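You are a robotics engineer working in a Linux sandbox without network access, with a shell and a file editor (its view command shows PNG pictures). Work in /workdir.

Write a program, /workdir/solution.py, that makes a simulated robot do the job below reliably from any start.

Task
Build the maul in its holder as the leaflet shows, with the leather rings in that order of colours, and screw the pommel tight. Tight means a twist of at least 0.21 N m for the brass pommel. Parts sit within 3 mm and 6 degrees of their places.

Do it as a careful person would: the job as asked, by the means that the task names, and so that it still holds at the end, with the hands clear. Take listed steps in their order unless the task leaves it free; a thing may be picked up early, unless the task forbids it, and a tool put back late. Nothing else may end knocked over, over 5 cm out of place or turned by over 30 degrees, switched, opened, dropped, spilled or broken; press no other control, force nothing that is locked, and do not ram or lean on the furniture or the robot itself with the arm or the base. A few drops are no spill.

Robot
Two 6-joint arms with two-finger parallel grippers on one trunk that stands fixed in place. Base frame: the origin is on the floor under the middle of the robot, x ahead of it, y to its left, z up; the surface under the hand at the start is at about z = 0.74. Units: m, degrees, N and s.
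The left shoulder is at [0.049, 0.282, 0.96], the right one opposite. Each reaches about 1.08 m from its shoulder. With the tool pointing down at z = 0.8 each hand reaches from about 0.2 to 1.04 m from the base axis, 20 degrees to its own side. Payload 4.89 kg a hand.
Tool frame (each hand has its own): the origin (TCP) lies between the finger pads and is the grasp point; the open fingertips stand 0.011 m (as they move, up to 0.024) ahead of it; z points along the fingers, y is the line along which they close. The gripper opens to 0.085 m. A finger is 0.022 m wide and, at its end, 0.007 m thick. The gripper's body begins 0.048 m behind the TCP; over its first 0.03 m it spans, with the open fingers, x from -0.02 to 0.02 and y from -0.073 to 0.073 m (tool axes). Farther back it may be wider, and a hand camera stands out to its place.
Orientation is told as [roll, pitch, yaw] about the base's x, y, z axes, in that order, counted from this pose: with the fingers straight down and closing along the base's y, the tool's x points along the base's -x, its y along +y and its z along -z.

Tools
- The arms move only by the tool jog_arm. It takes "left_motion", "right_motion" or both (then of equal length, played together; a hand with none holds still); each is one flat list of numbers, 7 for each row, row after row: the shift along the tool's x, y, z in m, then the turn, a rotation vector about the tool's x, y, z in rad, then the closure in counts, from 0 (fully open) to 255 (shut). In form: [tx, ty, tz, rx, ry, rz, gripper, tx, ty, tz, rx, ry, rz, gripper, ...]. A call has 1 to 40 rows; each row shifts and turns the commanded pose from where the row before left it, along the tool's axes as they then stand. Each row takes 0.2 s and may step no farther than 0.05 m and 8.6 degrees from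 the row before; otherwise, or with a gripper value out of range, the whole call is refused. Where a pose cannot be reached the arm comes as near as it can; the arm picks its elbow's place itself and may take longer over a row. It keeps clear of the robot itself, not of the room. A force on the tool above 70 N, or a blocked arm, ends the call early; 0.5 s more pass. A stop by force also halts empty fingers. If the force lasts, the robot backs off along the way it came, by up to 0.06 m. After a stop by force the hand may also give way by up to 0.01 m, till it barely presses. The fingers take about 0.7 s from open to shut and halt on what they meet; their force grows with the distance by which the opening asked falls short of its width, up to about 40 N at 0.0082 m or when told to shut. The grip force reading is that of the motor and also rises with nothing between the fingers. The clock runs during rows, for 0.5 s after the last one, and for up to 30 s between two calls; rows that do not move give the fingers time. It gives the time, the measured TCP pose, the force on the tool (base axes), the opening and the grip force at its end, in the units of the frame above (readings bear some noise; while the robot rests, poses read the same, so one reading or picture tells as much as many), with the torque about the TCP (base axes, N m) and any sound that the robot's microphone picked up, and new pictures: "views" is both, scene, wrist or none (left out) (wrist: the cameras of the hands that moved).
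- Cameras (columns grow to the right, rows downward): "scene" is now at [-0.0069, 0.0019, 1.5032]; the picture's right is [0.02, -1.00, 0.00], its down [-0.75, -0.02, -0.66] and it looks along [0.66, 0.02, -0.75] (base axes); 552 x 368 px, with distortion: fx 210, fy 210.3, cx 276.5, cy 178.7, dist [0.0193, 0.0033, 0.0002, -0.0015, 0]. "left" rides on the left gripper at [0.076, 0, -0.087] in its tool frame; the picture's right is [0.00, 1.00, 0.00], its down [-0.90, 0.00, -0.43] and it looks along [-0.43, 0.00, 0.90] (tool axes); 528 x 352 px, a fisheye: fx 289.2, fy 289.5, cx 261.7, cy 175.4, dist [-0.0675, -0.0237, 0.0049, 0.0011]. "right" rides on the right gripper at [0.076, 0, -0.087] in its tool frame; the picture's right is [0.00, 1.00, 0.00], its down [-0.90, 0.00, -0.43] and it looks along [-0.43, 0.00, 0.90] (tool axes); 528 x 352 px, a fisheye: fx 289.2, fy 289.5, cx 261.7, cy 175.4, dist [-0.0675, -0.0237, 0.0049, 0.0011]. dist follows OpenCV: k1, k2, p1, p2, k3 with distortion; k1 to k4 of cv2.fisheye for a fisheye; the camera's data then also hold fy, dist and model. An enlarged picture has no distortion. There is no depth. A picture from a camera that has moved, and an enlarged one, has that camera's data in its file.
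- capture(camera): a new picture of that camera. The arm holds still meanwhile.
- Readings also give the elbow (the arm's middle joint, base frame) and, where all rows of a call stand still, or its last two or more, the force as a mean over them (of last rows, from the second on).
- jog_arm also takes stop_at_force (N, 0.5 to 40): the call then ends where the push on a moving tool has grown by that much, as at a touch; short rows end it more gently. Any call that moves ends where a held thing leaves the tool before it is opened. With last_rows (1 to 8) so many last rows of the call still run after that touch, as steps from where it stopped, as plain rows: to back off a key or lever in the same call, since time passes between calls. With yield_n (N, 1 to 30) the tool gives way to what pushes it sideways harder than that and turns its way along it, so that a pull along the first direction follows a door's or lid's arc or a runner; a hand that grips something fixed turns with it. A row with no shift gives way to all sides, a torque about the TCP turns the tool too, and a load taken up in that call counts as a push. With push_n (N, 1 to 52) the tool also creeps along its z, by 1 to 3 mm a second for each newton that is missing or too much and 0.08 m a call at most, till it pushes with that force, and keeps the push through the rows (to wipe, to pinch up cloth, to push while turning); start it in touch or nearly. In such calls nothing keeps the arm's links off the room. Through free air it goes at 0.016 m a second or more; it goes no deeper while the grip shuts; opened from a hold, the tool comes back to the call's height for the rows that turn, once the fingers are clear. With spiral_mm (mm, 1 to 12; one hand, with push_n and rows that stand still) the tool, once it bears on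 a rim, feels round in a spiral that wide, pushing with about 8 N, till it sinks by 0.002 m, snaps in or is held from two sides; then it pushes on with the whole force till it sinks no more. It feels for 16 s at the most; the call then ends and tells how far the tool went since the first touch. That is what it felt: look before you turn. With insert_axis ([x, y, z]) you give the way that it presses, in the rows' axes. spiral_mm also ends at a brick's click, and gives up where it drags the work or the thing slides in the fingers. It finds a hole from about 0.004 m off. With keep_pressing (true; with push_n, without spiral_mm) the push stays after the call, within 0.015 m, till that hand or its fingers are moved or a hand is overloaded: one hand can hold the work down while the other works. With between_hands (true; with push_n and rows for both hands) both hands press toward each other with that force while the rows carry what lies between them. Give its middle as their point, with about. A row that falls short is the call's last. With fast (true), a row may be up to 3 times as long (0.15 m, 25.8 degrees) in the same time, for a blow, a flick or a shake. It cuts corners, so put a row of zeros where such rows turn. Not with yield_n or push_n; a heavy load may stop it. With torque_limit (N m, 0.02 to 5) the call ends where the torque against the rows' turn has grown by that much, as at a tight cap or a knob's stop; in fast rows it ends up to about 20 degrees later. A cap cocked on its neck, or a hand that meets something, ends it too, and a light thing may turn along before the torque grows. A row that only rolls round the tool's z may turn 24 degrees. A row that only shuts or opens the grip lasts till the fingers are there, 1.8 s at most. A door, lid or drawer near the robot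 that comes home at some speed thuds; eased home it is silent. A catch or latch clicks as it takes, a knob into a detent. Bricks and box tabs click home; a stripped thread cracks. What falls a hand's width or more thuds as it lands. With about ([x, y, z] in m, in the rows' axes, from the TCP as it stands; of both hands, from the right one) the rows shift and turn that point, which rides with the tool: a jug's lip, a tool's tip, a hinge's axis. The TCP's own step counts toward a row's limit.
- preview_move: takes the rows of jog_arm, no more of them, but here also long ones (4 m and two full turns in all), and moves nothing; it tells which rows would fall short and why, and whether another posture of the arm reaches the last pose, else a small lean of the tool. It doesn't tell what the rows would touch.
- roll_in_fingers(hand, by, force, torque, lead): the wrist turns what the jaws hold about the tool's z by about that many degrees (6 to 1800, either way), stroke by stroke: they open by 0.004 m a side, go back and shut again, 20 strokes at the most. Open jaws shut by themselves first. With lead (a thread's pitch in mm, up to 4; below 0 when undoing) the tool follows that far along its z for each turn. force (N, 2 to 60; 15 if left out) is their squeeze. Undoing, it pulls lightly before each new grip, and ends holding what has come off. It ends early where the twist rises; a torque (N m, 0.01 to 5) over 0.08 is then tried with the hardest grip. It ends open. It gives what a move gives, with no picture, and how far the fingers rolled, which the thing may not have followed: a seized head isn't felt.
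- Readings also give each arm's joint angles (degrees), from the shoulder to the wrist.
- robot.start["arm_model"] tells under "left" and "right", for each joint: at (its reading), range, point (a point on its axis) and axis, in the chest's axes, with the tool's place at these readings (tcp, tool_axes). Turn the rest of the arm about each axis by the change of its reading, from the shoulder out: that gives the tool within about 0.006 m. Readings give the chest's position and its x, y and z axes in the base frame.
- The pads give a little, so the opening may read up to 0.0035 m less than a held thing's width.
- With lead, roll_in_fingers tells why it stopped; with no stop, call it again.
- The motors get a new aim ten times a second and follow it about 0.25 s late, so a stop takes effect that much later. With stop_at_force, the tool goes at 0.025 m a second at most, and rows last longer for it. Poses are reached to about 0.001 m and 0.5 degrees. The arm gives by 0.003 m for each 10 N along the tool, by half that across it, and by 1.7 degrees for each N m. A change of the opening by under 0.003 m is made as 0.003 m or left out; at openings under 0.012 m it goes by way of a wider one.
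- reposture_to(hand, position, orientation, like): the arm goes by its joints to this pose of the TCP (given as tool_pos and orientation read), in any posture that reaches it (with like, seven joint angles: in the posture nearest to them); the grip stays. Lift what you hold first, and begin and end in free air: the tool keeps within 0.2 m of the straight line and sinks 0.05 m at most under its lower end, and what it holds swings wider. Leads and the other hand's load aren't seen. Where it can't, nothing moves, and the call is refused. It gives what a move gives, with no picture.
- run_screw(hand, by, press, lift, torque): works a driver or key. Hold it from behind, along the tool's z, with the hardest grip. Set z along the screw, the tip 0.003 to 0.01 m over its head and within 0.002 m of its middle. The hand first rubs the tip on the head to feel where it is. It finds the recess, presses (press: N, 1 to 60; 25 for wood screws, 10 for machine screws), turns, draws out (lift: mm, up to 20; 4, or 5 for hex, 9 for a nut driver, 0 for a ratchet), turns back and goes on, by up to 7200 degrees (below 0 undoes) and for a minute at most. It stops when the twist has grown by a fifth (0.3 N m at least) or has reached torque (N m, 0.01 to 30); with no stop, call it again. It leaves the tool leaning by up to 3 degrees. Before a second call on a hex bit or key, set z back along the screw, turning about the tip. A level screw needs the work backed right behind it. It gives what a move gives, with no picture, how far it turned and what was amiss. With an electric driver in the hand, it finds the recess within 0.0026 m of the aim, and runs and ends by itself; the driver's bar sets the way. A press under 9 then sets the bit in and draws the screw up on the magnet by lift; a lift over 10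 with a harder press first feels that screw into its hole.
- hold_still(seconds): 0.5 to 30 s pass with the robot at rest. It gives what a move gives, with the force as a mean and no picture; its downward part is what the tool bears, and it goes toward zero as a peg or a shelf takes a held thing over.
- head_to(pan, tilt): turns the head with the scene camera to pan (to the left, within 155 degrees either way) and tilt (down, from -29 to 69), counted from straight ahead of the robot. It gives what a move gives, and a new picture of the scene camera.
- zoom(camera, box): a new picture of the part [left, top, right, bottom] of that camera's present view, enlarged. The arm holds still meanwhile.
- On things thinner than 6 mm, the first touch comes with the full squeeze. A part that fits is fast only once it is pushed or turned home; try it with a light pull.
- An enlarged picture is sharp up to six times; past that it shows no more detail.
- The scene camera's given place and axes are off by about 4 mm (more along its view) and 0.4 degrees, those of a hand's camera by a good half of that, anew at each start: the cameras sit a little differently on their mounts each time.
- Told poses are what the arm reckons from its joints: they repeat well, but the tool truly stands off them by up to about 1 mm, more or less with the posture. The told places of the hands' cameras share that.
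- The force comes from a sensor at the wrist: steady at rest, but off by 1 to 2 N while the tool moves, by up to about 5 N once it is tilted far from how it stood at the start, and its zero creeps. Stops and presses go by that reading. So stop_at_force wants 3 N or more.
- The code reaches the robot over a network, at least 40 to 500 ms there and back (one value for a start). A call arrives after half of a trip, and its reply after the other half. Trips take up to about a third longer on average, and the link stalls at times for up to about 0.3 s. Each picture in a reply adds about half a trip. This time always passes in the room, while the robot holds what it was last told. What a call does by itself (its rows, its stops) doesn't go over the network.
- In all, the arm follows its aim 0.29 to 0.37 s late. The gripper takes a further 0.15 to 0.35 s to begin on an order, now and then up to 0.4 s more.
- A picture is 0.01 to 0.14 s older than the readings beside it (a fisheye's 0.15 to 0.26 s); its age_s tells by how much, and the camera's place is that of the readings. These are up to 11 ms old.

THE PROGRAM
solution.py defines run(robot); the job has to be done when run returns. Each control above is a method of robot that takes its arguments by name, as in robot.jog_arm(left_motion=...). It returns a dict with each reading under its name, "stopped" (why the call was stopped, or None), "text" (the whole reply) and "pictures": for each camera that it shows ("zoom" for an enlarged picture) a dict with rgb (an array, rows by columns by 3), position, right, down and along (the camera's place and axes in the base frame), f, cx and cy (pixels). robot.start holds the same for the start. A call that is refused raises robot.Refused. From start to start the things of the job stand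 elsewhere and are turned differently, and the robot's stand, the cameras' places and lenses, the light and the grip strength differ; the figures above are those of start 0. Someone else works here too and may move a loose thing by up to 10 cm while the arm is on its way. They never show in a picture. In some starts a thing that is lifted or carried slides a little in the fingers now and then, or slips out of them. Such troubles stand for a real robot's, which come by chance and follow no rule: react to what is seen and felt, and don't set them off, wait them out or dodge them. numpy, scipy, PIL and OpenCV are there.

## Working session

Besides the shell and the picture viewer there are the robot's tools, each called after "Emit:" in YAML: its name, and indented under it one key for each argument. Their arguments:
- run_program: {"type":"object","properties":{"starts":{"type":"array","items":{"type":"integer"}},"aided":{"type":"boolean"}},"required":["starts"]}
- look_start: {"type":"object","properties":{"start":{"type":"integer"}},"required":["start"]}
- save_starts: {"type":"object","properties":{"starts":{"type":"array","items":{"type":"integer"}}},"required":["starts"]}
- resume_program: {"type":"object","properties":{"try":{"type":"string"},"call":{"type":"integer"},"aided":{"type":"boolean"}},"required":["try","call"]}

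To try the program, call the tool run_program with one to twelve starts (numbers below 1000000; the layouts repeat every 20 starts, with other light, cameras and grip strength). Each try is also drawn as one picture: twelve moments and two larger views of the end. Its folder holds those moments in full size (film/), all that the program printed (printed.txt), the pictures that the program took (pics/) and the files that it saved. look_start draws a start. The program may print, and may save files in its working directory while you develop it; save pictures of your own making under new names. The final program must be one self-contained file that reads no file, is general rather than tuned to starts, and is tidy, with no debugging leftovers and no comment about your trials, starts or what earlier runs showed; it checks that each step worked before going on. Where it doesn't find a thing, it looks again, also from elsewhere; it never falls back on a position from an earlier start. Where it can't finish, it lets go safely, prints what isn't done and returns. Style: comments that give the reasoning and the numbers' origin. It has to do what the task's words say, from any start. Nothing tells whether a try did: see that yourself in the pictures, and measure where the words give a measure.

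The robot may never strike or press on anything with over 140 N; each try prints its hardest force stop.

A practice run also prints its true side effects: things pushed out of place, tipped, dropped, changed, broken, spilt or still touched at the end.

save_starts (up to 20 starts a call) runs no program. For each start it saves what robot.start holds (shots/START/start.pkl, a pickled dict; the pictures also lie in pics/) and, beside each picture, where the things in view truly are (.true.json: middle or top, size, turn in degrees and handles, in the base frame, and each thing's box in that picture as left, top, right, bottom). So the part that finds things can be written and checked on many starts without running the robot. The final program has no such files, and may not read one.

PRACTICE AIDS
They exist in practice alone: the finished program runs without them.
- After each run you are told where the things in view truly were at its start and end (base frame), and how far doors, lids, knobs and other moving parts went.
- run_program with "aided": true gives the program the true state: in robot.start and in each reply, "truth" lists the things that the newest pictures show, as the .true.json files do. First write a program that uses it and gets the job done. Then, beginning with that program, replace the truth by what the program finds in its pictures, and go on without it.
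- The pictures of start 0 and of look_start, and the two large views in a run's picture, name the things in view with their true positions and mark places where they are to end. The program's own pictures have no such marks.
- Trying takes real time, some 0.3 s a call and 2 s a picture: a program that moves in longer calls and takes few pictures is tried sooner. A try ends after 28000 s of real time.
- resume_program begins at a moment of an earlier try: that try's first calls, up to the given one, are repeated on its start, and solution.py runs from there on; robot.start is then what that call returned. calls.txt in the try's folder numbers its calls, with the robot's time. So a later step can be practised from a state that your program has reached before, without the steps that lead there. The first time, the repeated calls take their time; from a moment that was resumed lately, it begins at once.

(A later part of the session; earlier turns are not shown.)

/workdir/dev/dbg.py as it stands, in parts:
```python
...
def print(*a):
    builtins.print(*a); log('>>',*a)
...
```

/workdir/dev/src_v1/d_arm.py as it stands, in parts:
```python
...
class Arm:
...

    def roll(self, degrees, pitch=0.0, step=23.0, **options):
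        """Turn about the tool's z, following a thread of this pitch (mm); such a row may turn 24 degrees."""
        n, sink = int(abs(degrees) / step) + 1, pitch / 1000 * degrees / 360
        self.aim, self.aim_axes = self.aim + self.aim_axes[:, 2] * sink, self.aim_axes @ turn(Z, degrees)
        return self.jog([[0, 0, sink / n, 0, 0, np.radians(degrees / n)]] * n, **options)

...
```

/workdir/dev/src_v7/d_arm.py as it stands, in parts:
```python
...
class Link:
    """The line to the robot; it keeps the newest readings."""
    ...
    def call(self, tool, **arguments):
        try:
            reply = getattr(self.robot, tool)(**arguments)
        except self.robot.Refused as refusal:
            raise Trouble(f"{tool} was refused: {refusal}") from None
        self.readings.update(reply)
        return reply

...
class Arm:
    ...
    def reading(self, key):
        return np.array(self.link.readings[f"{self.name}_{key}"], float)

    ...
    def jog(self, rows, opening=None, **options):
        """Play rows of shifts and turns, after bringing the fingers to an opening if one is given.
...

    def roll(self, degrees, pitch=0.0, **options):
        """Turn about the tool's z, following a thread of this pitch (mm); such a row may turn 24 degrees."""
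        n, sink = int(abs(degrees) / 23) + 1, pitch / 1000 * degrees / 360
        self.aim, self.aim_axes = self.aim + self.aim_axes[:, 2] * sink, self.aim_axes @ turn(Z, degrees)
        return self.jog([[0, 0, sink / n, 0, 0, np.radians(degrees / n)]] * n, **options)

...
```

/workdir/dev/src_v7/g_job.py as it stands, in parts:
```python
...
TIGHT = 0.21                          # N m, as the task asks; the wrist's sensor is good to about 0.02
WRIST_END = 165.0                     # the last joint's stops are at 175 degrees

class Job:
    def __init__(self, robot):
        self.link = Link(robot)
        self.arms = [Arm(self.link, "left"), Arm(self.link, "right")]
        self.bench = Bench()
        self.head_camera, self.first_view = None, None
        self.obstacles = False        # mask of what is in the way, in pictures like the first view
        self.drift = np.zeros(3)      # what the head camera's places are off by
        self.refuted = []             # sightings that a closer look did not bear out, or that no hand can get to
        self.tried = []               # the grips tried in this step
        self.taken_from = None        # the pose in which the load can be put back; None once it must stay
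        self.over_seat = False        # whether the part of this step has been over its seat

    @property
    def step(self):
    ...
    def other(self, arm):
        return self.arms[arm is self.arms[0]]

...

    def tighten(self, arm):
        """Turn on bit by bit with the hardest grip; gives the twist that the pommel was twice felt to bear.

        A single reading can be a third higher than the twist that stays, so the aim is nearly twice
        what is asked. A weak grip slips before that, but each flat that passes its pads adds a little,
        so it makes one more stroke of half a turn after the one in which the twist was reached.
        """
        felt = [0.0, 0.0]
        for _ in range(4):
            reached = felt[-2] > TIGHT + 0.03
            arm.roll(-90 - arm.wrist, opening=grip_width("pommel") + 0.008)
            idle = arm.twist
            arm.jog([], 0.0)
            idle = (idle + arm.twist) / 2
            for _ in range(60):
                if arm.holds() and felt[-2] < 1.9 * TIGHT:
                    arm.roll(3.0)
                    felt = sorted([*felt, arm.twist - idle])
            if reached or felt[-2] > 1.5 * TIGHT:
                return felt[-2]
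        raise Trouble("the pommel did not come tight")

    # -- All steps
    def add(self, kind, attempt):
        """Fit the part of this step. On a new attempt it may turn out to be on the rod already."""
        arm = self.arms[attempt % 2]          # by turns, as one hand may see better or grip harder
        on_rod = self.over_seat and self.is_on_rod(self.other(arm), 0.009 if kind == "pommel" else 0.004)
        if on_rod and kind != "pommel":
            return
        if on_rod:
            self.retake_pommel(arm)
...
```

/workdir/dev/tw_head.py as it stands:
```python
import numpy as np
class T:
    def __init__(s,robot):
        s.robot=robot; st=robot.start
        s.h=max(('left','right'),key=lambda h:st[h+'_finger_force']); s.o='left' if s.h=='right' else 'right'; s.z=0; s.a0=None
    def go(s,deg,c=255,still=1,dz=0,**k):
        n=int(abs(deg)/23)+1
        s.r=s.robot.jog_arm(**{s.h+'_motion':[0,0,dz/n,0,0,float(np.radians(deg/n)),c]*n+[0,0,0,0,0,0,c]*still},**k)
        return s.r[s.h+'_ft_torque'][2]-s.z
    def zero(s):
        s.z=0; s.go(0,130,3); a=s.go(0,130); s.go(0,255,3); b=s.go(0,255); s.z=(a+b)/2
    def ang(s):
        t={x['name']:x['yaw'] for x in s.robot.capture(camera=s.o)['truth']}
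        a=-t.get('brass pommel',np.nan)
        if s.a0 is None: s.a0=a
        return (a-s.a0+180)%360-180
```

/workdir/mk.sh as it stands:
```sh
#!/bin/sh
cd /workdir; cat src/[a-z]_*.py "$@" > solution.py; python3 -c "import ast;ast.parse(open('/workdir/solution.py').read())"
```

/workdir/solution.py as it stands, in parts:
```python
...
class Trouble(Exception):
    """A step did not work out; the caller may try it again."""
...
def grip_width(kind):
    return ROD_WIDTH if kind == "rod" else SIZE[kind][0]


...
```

```bash
cd /workdir && grep -H "took a twist" runs/*/printed.txt | sed 's/runs\///; s/\/printed.txt:The pommel took a twist of//' | awk '{printf "%s %s; ", $1,$2}'
```

```text
017_start7 0.30; 018_start11 0.40; 018_start12 0.34; 018_start13 0.39; 018_start14 0.29; 018_start15 0.32; 018_start2 0.30; 018_start4 0.32; 018_start8 0.34; 025_start16 0.40; 028_start9 0.50; 032_start13 0.47; 032_start16 0.45; 032_start2 0.38; 032_start7 0.40; 035_start20 0.35; 035_start21 0.35; 035_start22 0.44; 035_start23 0.35; 035_start24 0.33; 035_start25 0.39; 035_start26 0.30; 035_start27 0.43; 035_start28 0.40; 035_start29 0.35; 039_start30 0.42; 039_start31 0.44; 039_start32 0.28; 039_start33 0.25; 039_start34 0.44; 039_start35 0.35; 039_start36 0.40; 039_start37 0.42; 039_start38 0.42; 039_start39 0.32; 042_start40 0.35; 042_start41 0.33; 042_start42 0.44; 042_start43 0.40; 042_start44 0.40; 042_start45 0.34; 042_start46 0.40; 042_start47 0.43; 042_start48 0.34; 042_start49 0.40; 043_start45 0.35; 043_start47 0.42; 056_start50 0.42; 056_start51 0.44; 056_start52 0.41; 056_start53 0.41; 056_start54 0.42; 056_start55 0.41; 056_start56 0.41; 056_start57 0.34; 056_start58 0.34; 056_start59 0.32; 057_start57 0.36; 058_start60 0.41; 058_start61 0.32; 058_start62 0.41; 058_start63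 0.32; 058_start64 0.42; 058_start65 0.27; 058_start66 0.42; 058_start67 0.41; 058_start68 0.40; 058_start69 0.40; 
```

```bash
cd /workdir && for d in 022_start15 037_start26 038_start26 040_start33 041_start33; do echo "=========== $d"; sed -n '/def run/,$p' runs/$d/solution.py; echo ---; cut -c1-2200 runs/$d/printed.txt; done
```

```text
=========== 022_start15
def run(robot):
    h='right'
    def jog(rows,**k):
        return robot.jog_arm(**{h+'_motion':[float(v) for row in rows for v in row]},**k)
    def show(r):
        d=[x for x in r.get('truth',[]) if x['name']=='brass pommel']
        return f"{r[h+'_orientation'][2]:.0f}|"+(f"{d[0]['yaw']:.0f}" if d else '')+f":{r[h+'_ft_torque'][2]:.2f}({r[h+'_grip_width']*1000:.1f},{r[h+'_finger_force']:.0f})"+(r['stopped'] or '')[:60]
    z=[0]*6
    def roll(d,step,g,**k):
        n=int(round(abs(d)/step)); return jog([[0,0,0,0,0,np.radians(d/n),g]]*n,**k)
    def back(d):
        jog([z+[135]]*3); roll(-d,22,135); return jog([z+[255]]*4,views='scene')
    def loosen():
        # back to about the same state
        pass
    print('start',show(back(60)))
    for name,d,step in (('slow',120,3),('slow',120,3),('mid',120,10),('mid',120,10),('fast',120,20),('fast',120,20),('fast',120,20)):
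        r=roll(d,step,255,views='scene'); print(name,show(r),show(back(d)))
    r=robot.roll_in_fingers(hand=h,by=360,force=60,torque=0.6,lead=0.01); print(r['text'].split('\n')[0][:200], r['stopped'], [l for l in r['text'].split('\n') if 'roll' in l])
    print(show(jog([z+[135]],views='scene')))
    r=jog([z+[255]]*4); o=[]
    for k in range(5):
        o.append(show(jog([z+[255]]*5)))
    print(o); print(r['text'])
    jog([z+[100]]*3+[[0,0,-0.03,0,0,0,100]]*3)
---
start 90|-164:0.01(30.8,26)
slow -30|-174:0.13(31.3,26) 90|-174:0.01(31.3,26)
slow -30|-177:0.14(31.5,26) 90|-177:0.01(31.5,26)
mid -29|-178:0.18(31.5,26) 90|-178:0.00(31.5,26)
mid -30|-178:0.14(31.5,26) 90|-178:0.01(31.5,26)
fast -29|180:0.21(31.5,26) 90|180:0.01(31.5,25)
fast -29|179:0.19(31.5,26) 90|179:0.00(31.5,26)
fast -29|179:0.22(31.5,26) 90|179:0.02(31.5,26)
time_s: 594.8 None ['fingers rolled: 360.0']
-90|177:-0.01(40.0,0)
['-90|177:-0.01(31.5,26)', '-90|177:0.00(31.5,25)', '-90|177:0.01(31.5,26)', '-90|177:-0.01(31.5,26)', '-90|177:0.00(31.5,26)']
time_s: 598.1
left_tool_pos: [0.5153, 0.0641, 0.981]
left_orientation: [-0.1, -35.9, -45.0]
left_wrist_force: [-0.3, -0.7, 0.9]
left_mean force: [-0.33, -0.56, 0.87]
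left_ft_torque: [0.13, -0.01, 0.02]
left_grip_width: 0.0752
left_finger_force: 0.1
left_joint angles: [17.9, 5.3, 0.0, 126.3, 164.4, 74.4, -22.5]
left_elbow: [0.095, 0.4009, 1.383]
right_tool_pos: [0.5999, -0.0199, 0.965]
right_orientation: [-0.3, -0.1, -89.8]
right_wrist_force: [-0.4, 0.4, -0.4]
right_mean force: [-0.11, 0.2, -0.41]
right_ft_torque: [-0.06, -0.01, 0.0]
right_grip_width: 0.0315
right_finger_force: 25.7
right_joint angles: [25.0, 26.6, 0.0, 83.1, 109.5, 90.0, 114.8]
right_elbow: [0.2301, -0.3329, 1.3398]
right joints allow a turn about the tool's z of: [60.0, -290.0]
chest position: [-0.0, 0.0001, 0.9599]
chest axes: [[1.0, 0.0, 0.0], [0.0, 1.0, 0.0], [0.0, 0.0, 1.0]]
head pan, tilt: [0.0, 50.0]
=========== 037_start26
def run(robot):
    t=T(robot); print(t.ang(),t.a0); t.zero()
    r=robot.jog_arm(**{t.o+'_motion':[0,0,0,0,0,0,255]*8}); print('other force',r[t.o+'_finger_force'])
    robot.jog_arm(**{t.o+'_motion':[0,0,0,0,0,0,30]*6})
    print('undo',' '.join(f"{t.go(-4):.2f}/{t.ang():.0f}" for _ in range(22)))
    t.go(0,130,3); t.go(-60,130); t.zero()
    print('do',' '.join(f"{t.go(4):.2f}/{t.ang():.0f}" for _ in range(45)))
---
nan nan
other force 14.0
undo -0.04/nan -0.28/nan -0.19/nan -0.23/nan -0.14/nan -0.11/nan -0.07/nan -0.04/nan 0.03/nan -0.32/nan -0.22/nan -0.14/nan -0.13/nan -0.10/nan -0.07/nan -0.05/nan 0.02/nan -0.13/nan -0.21/nan -0.19/nan -0.14/nan -0.12/nan
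do 0.08/nan 0.17/nan 0.22/nan 0.21/nan 0.28/nan 0.32/nan 0.23/nan 0.18/nan 0.20/nan 0.15/nan 0.11/nan 0.03/nan 0.08/nan 0.26/nan 0.22/nan 0.20/nan 0.17/nan 0.16/nan 0.11/nan 0.03/nan 0.18/nan 0.26/nan 0.25/nan 0.21/nan 0.16/nan 0.15/nan 0.11/nan 0.02/nan 0.09/nan 0.26/nan 0.22/nan 0.21/nan 0.16/nan 0.16/nan 0.11/nan 0.01/nan 0.14/nan 0.30/nan 0.25/nan 0.18/nan 0.17/nan 0.12/nan 0.09/nan 0.02/nan 0.23/nan
=========== 038_start26
def run(robot):
    t=T(robot); print(t.ang(),t.a0); t.zero()
    print('undo',' '.join(f"{t.go(-2):.2f}/{t.ang():.0f}" for _ in range(50)))
    t.go(0,130,3); t.go(-60,130); t.zero()
    print('do',' '.join(f"{t.go(3):.2f}/{t.ang():.0f}" for _ in range(56)))
---
0.0 73.0
undo -0.01/-1 -0.01/-3 -0.22/-5 -0.20/-5 -0.21/-6 -0.20/-7 -0.17/-7 -0.18/-8 -0.18/-8 -0.13/-9 -0.16/-9 -0.16/-10 -0.13/-10 -0.15/-10 -0.08/-11 -0.07/-11 -0.08/-11 -0.03/-11 0.00/-11 0.00/-11 -0.12/-12 -0.21/-12 -0.33/-14 -0.26/-16 -0.25/-18 -0.18/-20 -0.15/-22 -0.13/-24 -0.13/-26 -0.10/-28 -0.09/-31 -0.07/-32 -0.08/-34 -0.05/-37 -0.04/-39 -0.04/-41 -0.05/-43 -0.03/-44 -0.03/-47 -0.01/-49 -0.03/-51 -0.04/-53 -0.03/-55 -0.03/-57 -0.02/-59 -0.01/-61 -0.04/-63 -0.02/-64 -0.03/-66 -0.02/-68
do 0.02/-66 0.03/-63 0.04/-60 0.05/-57 0.04/-54 0.03/-51 0.02/-48 0.03/-45 0.03/-42 0.04/-39 0.06/-36 0.06/-33 0.10/-30 0.10/-27 0.08/-25 0.18/-22 0.19/-20 0.19/-17 0.25/-14 0.26/-11 0.36/-9 0.24/-8 0.19/-7 0.19/-7 0.16/-6 0.18/-6 0.14/-6 0.12/-6 0.07/-6 -0.01/-6 -0.01/-6 0.20/-5 0.27/-5 0.27/-4 0.22/-4 0.20/-3 0.14/-3 0.14/-3 0.08/-3 0.09/-3 0.00/-3 0.02/-3 0.23/-2 0.26/-2 0.15/-1 0.21/-1 0.16/-1 0.17/-1 0.15/-1 0.10/0 0.07/-1 0.01/-1 0.11/0 0.25/0 0.28/0 0.24/1
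=========== 040_start33
def run(robot):
    t=T(robot); print(t.h,robot.start[t.h+'_finger_force'],robot.start[t.h+'_joint angles'][-1],t.ang(),t.a0); t.zero()
    out=[]
    for _ in range(70):
        q=t.go(-3); a=t.ang(); out.append(f"{q:.2f}/{a:.0f}")
        if a<-55: break
    print('undo',*out)
    t.zero()
    print('do',' '.join(f"{t.go(3):.2f}/{t.ang():.0f}" for _ in range(45)))
---
left 20.1 -93.3 0.0 97.0
undo -0.04/-3 -0.14/-5 -0.25/-6 -0.19/-7 -0.17/-8 -0.16/-9 -0.12/-9 -0.12/-10 -0.12/-11 -0.11/-11 -0.10/-11 -0.07/-11 -0.04/-12 -0.10/-12 -0.16/-13 -0.15/-14 -0.16/-14 -0.14/-15 -0.11/-16 -0.12/-17 -0.11/-17 -0.09/-18 -0.08/-18 -0.08/-18 -0.04/-19 -0.03/-18 -0.14/-20 -0.14/-23 -0.13/-26 -0.10/-29 -0.09/-32 -0.10/-35 -0.08/-38 -0.07/-41 -0.06/-44 -0.07/-47 -0.06/-50 -0.09/-53 -0.07/-56
do 0.05/-53 0.05/-50 0.06/-47 0.06/-44 0.06/-41 0.08/-38 0.09/-35 0.08/-32 0.11/-29 0.11/-27 0.11/-24 0.12/-21 0.16/-18 0.18/-16 0.21/-13 0.25/-10 0.19/-9 0.21/-8 0.16/-8 0.18/-7 0.16/-6 0.19/-6 0.12/-6 0.13/-6 0.10/-6 0.03/-6 0.15/-6 0.20/-5 0.20/-4 0.22/-4 0.18/-3 0.16/-3 0.16/-2 0.14/-2 0.14/-2 0.09/-2 0.04/-2 0.05/-2 0.24/-1 0.20/-1 0.23/0 0.20/0 0.18/1 0.15/1 0.16/1
=========== 041_start33
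def run(robot):
    t=T(robot); t.ang()
    for p in range(2):
        t.go(0,130,3); t.go(-180,130); t.zero()
        q=sorted(t.go(4) for _ in range(45)); print('pass',p,np.round(q[-4:],2),t.ang())
    t.go(0,130,3); t.go(-90,130)
    r=robot.roll_in_fingers(hand=t.h,by=180,force=60,torque=0.4,lead=1.5)
    print([l for l in r['text'].split('\n') if not l.startswith(('left','right','chest','head','truth'))][:5],t.ang())
    t.zero(); q=[t.go(2) for _ in range(45)]; print('fine',np.round(sorted(q)[-4:],2),t.ang())
---
pass 0 [0.22 0.22 0.24 0.26] 10.0
pass 1 [0.24 0.24 0.24 0.24] 18.0
['time_s: 791.4', 'fingers rolled: 180.0', 'strokes: 3'] 19.0
fine [0.26 0.26 0.28 0.28] 24.0
```

```bash
cd /workdir && for d in runs/058_*; do echo "$d: $(tail -7 $d/calls.txt | awk '{printf "%s %s %s | ", $1,$2,$4}')"; done
cat dev/tw_head.py > solution.py && cat >> solution.py <<'E'
def run(robot):
    t=T(robot)
    print('hand',t.h,'force',robot.start[t.h+'_finger_force'],'wrist',robot.start[t.h+'_joint angles'][-1],t.ang(),t.a0)
    def step(d):
        a=t.go(d); b=t.go(0,255,4); c=t.go(0,255,15)
        return a,b,c,t.ang()
    def show(s): return f"{s[3]:.0f}:{s[0]*100:.0f},{s[1]*100:.0f},{s[2]*100:.0f}"
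    t.zero(); print('zero',round(t.z,3))
    print('on',*[show(step(1.5)) for _ in range(4)])
    out=[]
    for _ in range(45):
        s=step(-4); out.append(show(s))
        if s[3]<-85: break
    print('undo',*out)
    t.zero(); print('zero',round(t.z,3))
    out=[]
    for _ in range(50):
        s=step(4 if s[3]<-30 else 3); out.append(show(s))
        if s[2]>0.42: break
    print('do',*out)
    t.zero(); print('zero',round(t.z,3))
E
cp solution.py dev/tw_curve.py
```

```text
runs/058_start60: 261 788.9 jog_arm | 262 790.3 jog_arm | 263 791.8 jog_arm | 264 794.2 jog_arm | 265 794.6 zoom | 266 798.6 jog_arm | 267 802.1 jog_arm | 
runs/058_start61: 324 702.9 jog_arm | 325 704.0 jog_arm | 326 705.3 jog_arm | 327 707.5 jog_arm | 328 707.6 zoom | 329 711.5 jog_arm | 330 715.1 jog_arm | 
runs/058_start62: 225 601.8 jog_arm | 226 602.9 jog_arm | 227 604.1 jog_arm | 228 606.3 jog_arm | 229 606.5 zoom | 230 609.7 jog_arm | 231 613.1 jog_arm | 
runs/058_start63: 446 1217.7 jog_arm | 447 1218.8 jog_arm | 448 1220.0 jog_arm | 449 1222.2 jog_arm | 450 1222.4 zoom | 451 1225.5 jog_arm | 452 1229.2 jog_arm | 
runs/058_start64: 242 654.5 jog_arm | 243 655.9 jog_arm | 244 657.3 jog_arm | 245 659.7 jog_arm | 246 660.1 zoom | 247 663.9 jog_arm | 248 667.6 jog_arm | 
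runs/058_start65: 320 781.4 jog_arm | 321 782.7 jog_arm | 322 784.0 jog_arm | 323 786.3 jog_arm | 324 786.5 zoom | 325 789.6 jog_arm | 326 793.4 jog_arm | 
runs/058_start66: 264 688.7 jog_arm | 265 689.8 jog_arm | 266 691.9 jog_arm | 267 692.0 zoom | 268 695.2 jog_arm | 269 696.3 jog_arm | 270 699.5 jog_arm | 
runs/058_start67: 208 558.8 jog_arm | 209 560.0 jog_arm | 210 561.2 jog_arm | 211 563.4 jog_arm | 212 563.7 zoom | 213 567.3 jog_arm | 214 570.5 jog_arm | 
runs/058_start68: 226 642.1 jog_arm | 227 643.4 jog_arm | 228 644.8 jog_arm | 229 647.1 jog_arm | 230 647.5 zoom | 231 650.9 jog_arm | 232 654.5 jog_arm | 
runs/058_start69: 259 687.0 jog_arm | 260 689.3 jog_arm | 261 690.6 jog_arm | 262 694.0 jog_arm | 263 694.4 zoom | 264 698.8 jog_arm | 265 702.3 jog_arm | 
```

Emit:
resume_program:
  try: "058_start67"
  call: 210
  aided: true

```text
start 67: the program ran to its end; ended at 1217 s after 357 calls; force stops 0; side effects: maul pommel is still touched; picture: runs/060_start67/film.png
truly, at the start (base frame, m): core rod middle [0.685, -0.199, 0.84], turned 62.0 degrees; maul head middle [0.678, 0.096, 0.771], turned -78.0 degrees; brass ferrule middle [0.753, -0.098, 0.746], turned 3.0 degrees; leather ring middle [0.489, -0.312, 0.745], turned 61.0 degrees; leather ring middle [0.765, 0.056, 0.745], turned 89.0 degrees; leather ring middle [0.424, -0.135, 0.745], turned -69.0 degrees; leather ring middle [0.571, 0.03, 0.745], turned 178.0 degrees; leather ring middle [0.563, -0.366, 0.745], turned -159.0 degrees; leather ring middle [0.579, -0.174, 0.745], turned -97.0 degrees; leather ring middle [0.531, -0.105, 0.745], turned 69.0 degrees; leather ring middle [0.742, -0.265, 0.745], turned 144.0 degrees; leather ring middle [0.59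, 0.103, 0.745], turned -149.0 degrees; brass pommel middle [0.502, -0.181, 0.752], turned 113.0 degrees; pony jaw middle [0.558, -0.489, 0.831], turned -90.0 degrees; pony jaw middle [0.48, -0.489, 0.831], turned -90.0 degrees; spacer block middle [0.402, -0.495, 0.793], turned -90.0 degrees
truly, at the end (base frame, m): maul head middle [0.65, -0.07, 0.796], turned -84.0 degrees; brass ferrule middle [0.65, -0.07, 0.833], turned 16.0 degrees; leather ring middle [0.65, -0.07, 0.844], turned 96.0 degrees; leather ring middle [0.65, -0.07, 0.866], turned 80.0 degrees; leather ring middle [0.65, -0.07, 0.855], turned -78.0 degrees; leather ring middle [0.65, -0.07, 0.877], turned 169.0 degrees; leather ring middle [0.65, -0.069, 0.888], turned -139.0 degrees; leather ring middle [0.651, -0.07, 0.899], turned -110.0 degrees; leather ring middle [0.65, -0.07, 0.91], turned 54.0 degrees; leather ring middle [0.65, -0.07, 0.921], turned -144.0 degrees; leather ring middle [0.65, -0.07, 0.932], turned -170.0 degrees; brass pommel middle [0.65, -0.07, 0.95], turned 76.0 degrees; maul leaflet middle [0.928, -0.135, 0.873], turned -90.0 degrees; silver concho middle [0.705, 0.232, 0.762], turned 90.0 degrees; leather rosette middle [0.705, 0.294, 0.759], turned -90.0 degrees; dome stud middle [0.705, 0.35, 0.762], turned 90.0 degrees
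hand right force 32.9 wrist -54.9 0.0 -91.0
zero 0.01
on 2:39,17,12 3:37,16,12 4:43,17,14 5:43,18,14
undo 2:-1,0,0 0:-20,-9,-6 -2:-42,-11,-5 -3:-38,-10,-4 -4:-34,-11,-5 -5:-29,-9,-5 -6:-27,-8,-5 -7:-22,-8,-4 -8:-17,-6,-4 -8:-11,-6,-4 -8:-4,-3,-2 -9:-29,-8,-5 -13:-27,-8,-5 -17:-22,-7,-5 -21:-19,-6,-5 -25:-16,-5,-4 -29:-11,-4,-4 -33:-7,-4,-4 -37:-10,-3,-4 -41:-5,-3,-4 -45:-4,-4,-3 -49:-4,-3,-4 -53:-4,-2,-2 -57:-3,-3,-2 -61:-3,-2,-2 -65:-3,-3,-2 -69:-4,-3,-2 -73:-2,-2,-3 -77:-3,-2,-2 -81:-2,-1,-1 -85:-5,-4,-4 -88:-1,-2,-2
zero -0.005
do -85:0,-0,-2 -81:2,2,2 -77:3,2,0 -73:2,0,0 -69:2,0,2 -65:3,0,0 -61:3,2,0 -58:2,2,0 -53:4,3,2 -49:4,2,0 -45:4,2,0 -42:6,2,0 -38:6,3,3 -34:6,6,4 -30:10,6,6 -26:12,6,6 -24:20,6,6 -21:18,8,6 -18:24,8,8 -15:24,11,8 -12:26,12,10 -9:30,12,10 -6:36,14,12 -4:40,16,11 -1:40,16,12 2:46,18,15 3:42,18,15 4:40,20,14 5:34,18,14 6:34,18,16 6:30,18,15 7:26,16,14 7:24,16,15 7:20,15,14 7:18,15,15 7:6,6,6 7:6,6,6 8:34,20,16 10:52,24,16 11:42,22,16 11:36,20,18 12:34,22,16 13:32,20,16 13:30,20,18 14:26,18,18 14:22,18,16 14:20,18,18 14:8,8,8 14:4,4,3 15:38,22,18
zero 0.005
```

```bash
cd /workdir && cat runs/060_start67/printed.txt
```

```text
hand right force 32.9 wrist -54.9 0.0 -91.0
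zero 0.01
on 2:39,17,12 3:37,16,12 4:43,17,14 5:43,18,14
undo 2:-1,0,0 0:-20,-9,-6 -2:-42,-11,-5 -3:-38,-10,-4 -4:-34,-11,-5 -5:-29,-9,-5 -6:-27,-8,-5 -7:-22,-8,-4 -8:-17,-6,-4 -8:-11,-6,-4 -8:-4,-3,-2 -9:-29,-8,-5 -13:-27,-8,-5 -17:-22,-7,-5 -21:-19,-6,-5 -25:-16,-5,-4 -29:-11,-4,-4 -33:-7,-4,-4 -37:-10,-3,-4 -41:-5,-3,-4 -45:-4,-4,-3 -49:-4,-3,-4 -53:-4,-2,-2 -57:-3,-3,-2 -61:-3,-2,-2 -65:-3,-3,-2 -69:-4,-3,-2 -73:-2,-2,-3 -77:-3,-2,-2 -81:-2,-1,-1 -85:-5,-4,-4 -88:-1,-2,-2
zero -0.005
do -85:0,-0,-2 -81:2,2,2 -77:3,2,0 -73:2,0,0 -69:2,0,2 -65:3,0,0 -61:3,2,0 -58:2,2,0 -53:4,3,2 -49:4,2,0 -45:4,2,0 -42:6,2,0 -38:6,3,3 -34:6,6,4 -30:10,6,6 -26:12,6,6 -24:20,6,6 -21:18,8,6 -18:24,8,8 -15:24,11,8 -12:26,12,10 -9:30,12,10 -6:36,14,12 -4:40,16,11 -1:40,16,12 2:46,18,15 3:42,18,15 4:40,20,14 5:34,18,14 6:34,18,16 6:30,18,15 7:26,16,14 7:24,16,15 7:20,15,14 7:18,15,15 7:6,6,6 7:6,6,6 8:34,20,16 10:52,24,16 11:42,22,16 11:36,20,18 12:34,22,16 13:32,20,16 13:30,20,18 14:26,18,18 14:22,18,16 14:20,18,18 14:8,8,8 14:4,4,3 15:38,22,18
zero 0.005
```

```bash
cd /workdir && ./mk.sh; for d in runs/056_start5[05] runs/057* runs/058_* runs/059* runs/060*; do echo "$d sol $(stat -c %y $d/solution.py | cut -c6-19) firstpic $(stat -c %y $(ls -tr $d/pics/* | head -1) | cut -c12-19) lastpic $(stat -c %y $(ls -tr $d/pics/* | tail -1)| cut -c12-19) film $(stat -c %y $d/film.png | cut -c12-19) pics $(ls $d/pics/*.png | wc -l) $(tail -1 $d/calls.txt)"; done; stat -c '%y %n' dev/tw_065.py dev/tw_curve.py dev/final_058.py dev/final_056.py; nproc; uptime
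```

```text
runs/056_start50 sol 01-03 06:49:23 firstpic 00:00:00 lastpic 00:00:00 film 00:00:00 pics 93 270 679.5 s jog_arm
runs/056_start55 sol 01-03 06:48:56 firstpic 00:00:00 lastpic 00:00:00 film 00:00:00 pics 85 259 711.6 s jog_arm
runs/057_start57 sol 01-03 07:42:38 firstpic 00:00:00 lastpic 00:00:00 film 00:00:00 pics 74 330 756.4 s jog_arm
runs/058_start60 sol 01-03 08:36:39 firstpic 00:00:00 lastpic 00:00:00 film 00:00:00 pics 81 267 802.1 s jog_arm
runs/058_start61 sol 01-03 08:37:29 firstpic 00:00:00 lastpic 00:00:00 film 00:00:00 pics 72 330 715.1 s jog_arm
runs/058_start62 sol 01-03 08:36:40 firstpic 00:00:00 lastpic 00:00:00 film 00:00:00 pics 72 231 613.1 s jog_arm
runs/058_start63 sol 01-03 08:37:30 firstpic 00:00:00 lastpic 00:00:00 film 00:00:00 pics 115 452 1229.2 s jog_arm
runs/058_start64 sol 01-03 08:36:39 firstpic 00:00:00 lastpic 00:00:00 film 00:00:00 pics 72 248 667.6 s jog_arm
runs/058_start65 sol 01-03 08:37:09 firstpic 00:00:00 lastpic 00:00:00 film 00:00:00 pics 72 326 793.4 s jog_arm
runs/058_start66 sol 01-03 08:37:03 firstpic 00:00:00 lastpic 00:00:00 film 00:00:00 pics 92 270 699.5 s jog_arm
runs/058_start67 sol 01-03 08:37:09 firstpic 00:00:00 lastpic 00:00:00 film 00:00:00 pics 72 214 570.5 s jog_arm
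runs/058_start68 sol 01-03 08:37:09 firstpic 00:00:00 lastpic 00:00:00 film 00:00:00 pics 72 232 654.5 s jog_arm
runs/058_start69 sol 01-03 08:36:40 firstpic 00:00:00 lastpic 00:00:00 film 00:00:00 pics 72 265 702.3 s jog_arm
runs/059_start65 sol 01-03 09:27:43 firstpic 00:00:00 lastpic 00:00:00 film 00:00:00 pics 52 457 947.6 s capture
runs/060_start67 sol 01-03 10:28:02 firstpic 00:00:00 lastpic 00:00:00 film 00:00:00 pics 87 567 1216.4 s jog_arm
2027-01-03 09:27:00.587020550 +0000 dev/tw_065.py
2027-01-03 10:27:14.626875708 +0000 dev/tw_curve.py
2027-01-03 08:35:43.753310652 +0000 dev/final_058.py
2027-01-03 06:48:29.468925450 +0000 dev/final_056.py
2
 13:04:19 up  7:32,  0 users,  load average: 0.00, 0.00, 0.00
```

```bash
cd /workdir && cat dev/tw_head.py > solution.py && cat >> solution.py <<'E'
import time
def run(robot):
    t=T(robot); h=t.h
    print('hand',h,'force',robot.start[h+'_finger_force'],t.ang())
    usual=set(robot.start)
    def odd():
        return {k:v for k,v in t.r.items() if k not in usual and 'mean' not in k and 'allow' not in k and k!='truth'} or ''
    def slow(deg,n):
        t.r=robot.jog_arm(**{h+'_motion':[0,0,0,0,0,float(np.radians(deg/n)),255]*n})
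        return f"{t.r[h+'_ft_torque'][2]-t.z:.2f}({t.r[h+'_grip_width']*1000:.1f}){odd()}"
    for cycle in range(5):
        t.z=0; t.go(0,135,1); a=t.go(-10,135); b=t.go(0,255,2); t.z=(a+b)/2
        up=[]
        for _ in range(16):
            up.append(t.go(2))
            if up[-1]>0.008*t.r[h+'_finger_force']: break
        s=[slow(8,40)] if cycle%2==0 else [slow(4,40),slow(4,40)]
        rest=[t.go(0,255,16),t.go(0,255,0)]
        print(cycle,'t',t.r['time_s'],'zero',round(t.z,3),'up',np.round(up,2),'slow',*s,'rest',np.round(rest,2),'angle',t.ang(),odd(),flush=True)
    print('longer',[round(t.go(0,255,24),2) for _ in range(3)])
E
cp solution.py dev/tw_slow.py
```

```text
(no output)
```

Emit:
resume_program:
  try: "058_start67"
  call: 210
  aided: true

```text
start 67: the program ran to its end; ended at 718 s after 63 calls; force stops 0; side effects: maul pommel is still touched; picture: runs/061_start67/film.png
truly, at the start (base frame, m): core rod middle [0.685, -0.199, 0.84], turned 62.0 degrees; maul head middle [0.678, 0.096, 0.771], turned -78.0 degrees; brass ferrule middle [0.753, -0.098, 0.746], turned 3.0 degrees; leather ring middle [0.489, -0.312, 0.745], turned 61.0 degrees; leather ring middle [0.765, 0.056, 0.745], turned 89.0 degrees; leather ring middle [0.424, -0.135, 0.745], turned -69.0 degrees; leather ring middle [0.571, 0.03, 0.745], turned 178.0 degrees; leather ring middle [0.563, -0.366, 0.745], turned -159.0 degrees; leather ring middle [0.579, -0.174, 0.745], turned -97.0 degrees; leather ring middle [0.531, -0.105, 0.745], turned 69.0 degrees; leather ring middle [0.742, -0.265, 0.745], turned 144.0 degrees; leather ring middle [0.59, 0.103, 0.745], turned -149.0 degrees; brass pommel middle [0.502, -0.181, 0.752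], turned 113.0 degrees; pony jaw middle [0.558, -0.489, 0.831], turned -90.0 degrees; pony jaw middle [0.48, -0.489, 0.831], turned -90.0 degrees; spacer block middle [0.402, -0.495, 0.793], turned -90.0 degrees
truly, at the end (base frame, m): maul head middle [0.65, -0.07, 0.796], turned -88.0 degrees; brass ferrule middle [0.65, -0.07, 0.833], turned 9.0 degrees; leather ring middle [0.65, -0.07, 0.844], turned 89.0 degrees; leather ring middle [0.65, -0.07, 0.866], turned 73.0 degrees; leather ring middle [0.65, -0.07, 0.855], turned -86.0 degrees; leather ring middle [0.65, -0.07, 0.877], turned 161.0 degrees; leather ring middle [0.65, -0.07, 0.888], turned -146.0 degrees; leather ring middle [0.651, -0.07, 0.899], turned -119.0 degrees; leather ring middle [0.65, -0.07, 0.91], turned 43.0 degrees; leather ring middle [0.65, -0.07, 0.921], turned -157.0 degrees; leather ring middle [0.65, -0.07, 0.932], turned 173.0 degrees; brass pommel middle [0.65, -0.07, 0.95], turned 58.0 degrees; maul leaflet middle [0.928, -0.135, 0.873], turned -90.0 degrees; silver concho middle [0.705, 0.232, 0.762], turned 90.0 degrees; leather rosette middle [0.705, 0.294, 0.759], turned -90.0 degrees
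hand right force 32.9 0.0
0 t 586.3 zero 0.01 up [0.14 0.07 0.05 0.21 0.34] slow 0.37(30.8) rest [0.15 0.14] angle 8.0 
1 t 620.2 zero 0.02 up [0.13 0.05 0.04 0.25 0.4 ] slow 0.38(30.8) 0.36(30.8) rest [0.17 0.17] angle 17.0 
2 t 645.3 zero 0.02 up [0.14 0.06 0.04 0.25 0.41] slow 0.49(30.8) rest [0.2  0.19] angle 23.0 
3 t 676.7 zero 0.01 up [0.07 0.04 0.29] slow 0.41(30.4) 0.39(30.4) rest [0.24 0.22] angle 29.0 
4 t 700.5 zero 0.005 up [0.18 0.06 0.06 0.26] slow 0.51(30.8) rest [0.26 0.24] angle 33.0 
longer [0.21, 0.21, 0.21]
```

```bash
cd /workdir && ./mk.sh
```

```text
(no output)
```

```bash
cd /workdir && cmp solution.py dev/final_058.py && diff -r src dev/src_v7 && python3 - <<'E'
import re
def sub(path, old, new):
    s=open(path).read(); assert s.count(old)==1,(path,old); open(path,'w').write(s.replace(old,new))
sub('src/d_arm.py','''    def roll(self, degrees, pitch=0.0, **options):
        """Turn about the tool's z, following a thread of this pitch (mm); such a row may turn 24 degrees."""
        n, sink = int(abs(degrees) / 23) + 1, pitch / 1000 * degrees / 360
''','''    def roll(self, degrees, pitch=0.0, step=23.0, **options):
        """Turn about the tool's z, following a thread of this pitch (mm); such a row may step by 24 degrees."""
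        n, sink = int(abs(degrees) / step) + 1, pitch / 1000 * degrees / 360
''')
s=open('src/g_job.py').read()
a=s.index('    def tighten(self, arm):'); b=s.index('    # -- All steps')
s=s[:a]+'''    def press_on(self, arm):
        """One short, slow stroke with the hardest grip; gives the twist that the pommel then bears at rest.

        The pads carry most while they lie on two of the pommel's flats, and less the farther they
        have slipped from there. So they go back by more than they can have slipped, and feel for the flats.
        """
        arm.roll(-10 - FLAT * round(arm.wrist / FLAT), opening=grip_width("pommel") + 0.008)
        idle = arm.twist
        arm.jog([], 0.0)
        idle = (idle + arm.twist) / 2
        for _ in range(30):       # for each newton of grip they carry 0.010 N m or more on the flats, 0.006 before them
            arm.roll(2.0)
            if arm.twist - idle > 0.008 * arm.reading("finger_force"):
                break
        arm.roll(7.8, step=0.1)       # half a degree a second, which is about as fast as the pommel follows
        for _ in range(4):            # up to two thirds of the twist are drag, which takes 10 s to fade
            self.link.call("hold_still", seconds=2.5)
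            if arm.twist - idle < TIGHT:
                break
        return arm.twist - idle

    def tighten(self, arm):
        """Make strokes until the pommel is surely tight; gives the twist that it bears at rest.

        A weak grip gains less with a stroke than the sensor scatters, so what the readings
        exceed the mark by is summed, until that is twice the sensor's error.
        """
        surplus = 0.0
        for _ in itertools.islice(self.strokes, STROKES * 2 // 3):        # the rest is left for the other hand
            twist = self.press_on(arm)
            surplus = max(0.0, surplus + twist - TIGHT)
            if surplus > 0.04:
                return twist
        raise Trouble("the pommel did not come tight")

'''+s[b:]
open('src/g_job.py','w').write(s)
sub('src/g_job.py','''WRIST_END = 165.0 ''','''FLAT = 30.0                           # from one of the pommel's twelve flats to the next
STROKES = 30                          # for tightening, at the most; a weak grip needs about half as many
WRIST_END = 165.0 ''')
sub('src/g_job.py','''        self.over_seat = False        # whether the part of this step has been over its seat
''','''        self.over_seat = False        # whether the part of this step has been over its seat
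        self.strokes = iter(range(STROKES))
''')
E
cat > dev/tw_log.py <<'E'


import time
_t0=time.time()
_press,_tighten,_call=Job.press_on,Job.tighten,Link.call
_log=[]
def _c(self,tool,**k):
    r=_call(self,tool,**k)
    for l in r['text'].split('\n'):
        if 'sound' in l.lower() or 'crack' in l.lower(): print('   HEARD',r.get('time_s'),l[:200])
    for h in ('left','right'):
        if self.readings[h+'_finger_force']>10 and tool in('jog_arm','hold_still'):
            _log.append(f"{r[h+'_ft_torque'][2]*100:.0f}"+('h' if tool=='hold_still' else 's' if len(k.get(h+'_motion',()))>200 else ''))
    return r
def _p(self,arm):
    _log.clear(); t=_press(self,arm); log=' '.join(_log)
    y=[x['yaw'] for x in self.link.robot.capture(camera=self.other(arm).name).get('truth',[]) if x['name']=='brass pommel']
    print(f"real {time.time()-_t0:.0f} sim {self.link.readings['time_s']:.0f} {arm.name} N {arm.reading('finger_force'):.0f} twist {t:.3f} yaw {y} | {log}",flush=True)
    return t
def _t(self,arm):
    print(f"real {time.time()-_t0:.0f} sim {self.link.readings['time_s']:.0f} begin")
    t=_tighten(self,arm)
    if arm.reading('finger_force')>30:
        print('beyond the goal')
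        for _ in range(4): self.press_on(arm)
    _log.clear()
    for _ in range(3): self.link.call('hold_still',seconds=6)
    print('later',*_log)
    return t
Job.press_on,Job.tighten,Link.call=_p,_t,_c
E
./mk.sh dev/tw_log.py && awk 'length>120' src/*.py; python3 -c "import solution"
```

```text
(no output)
```

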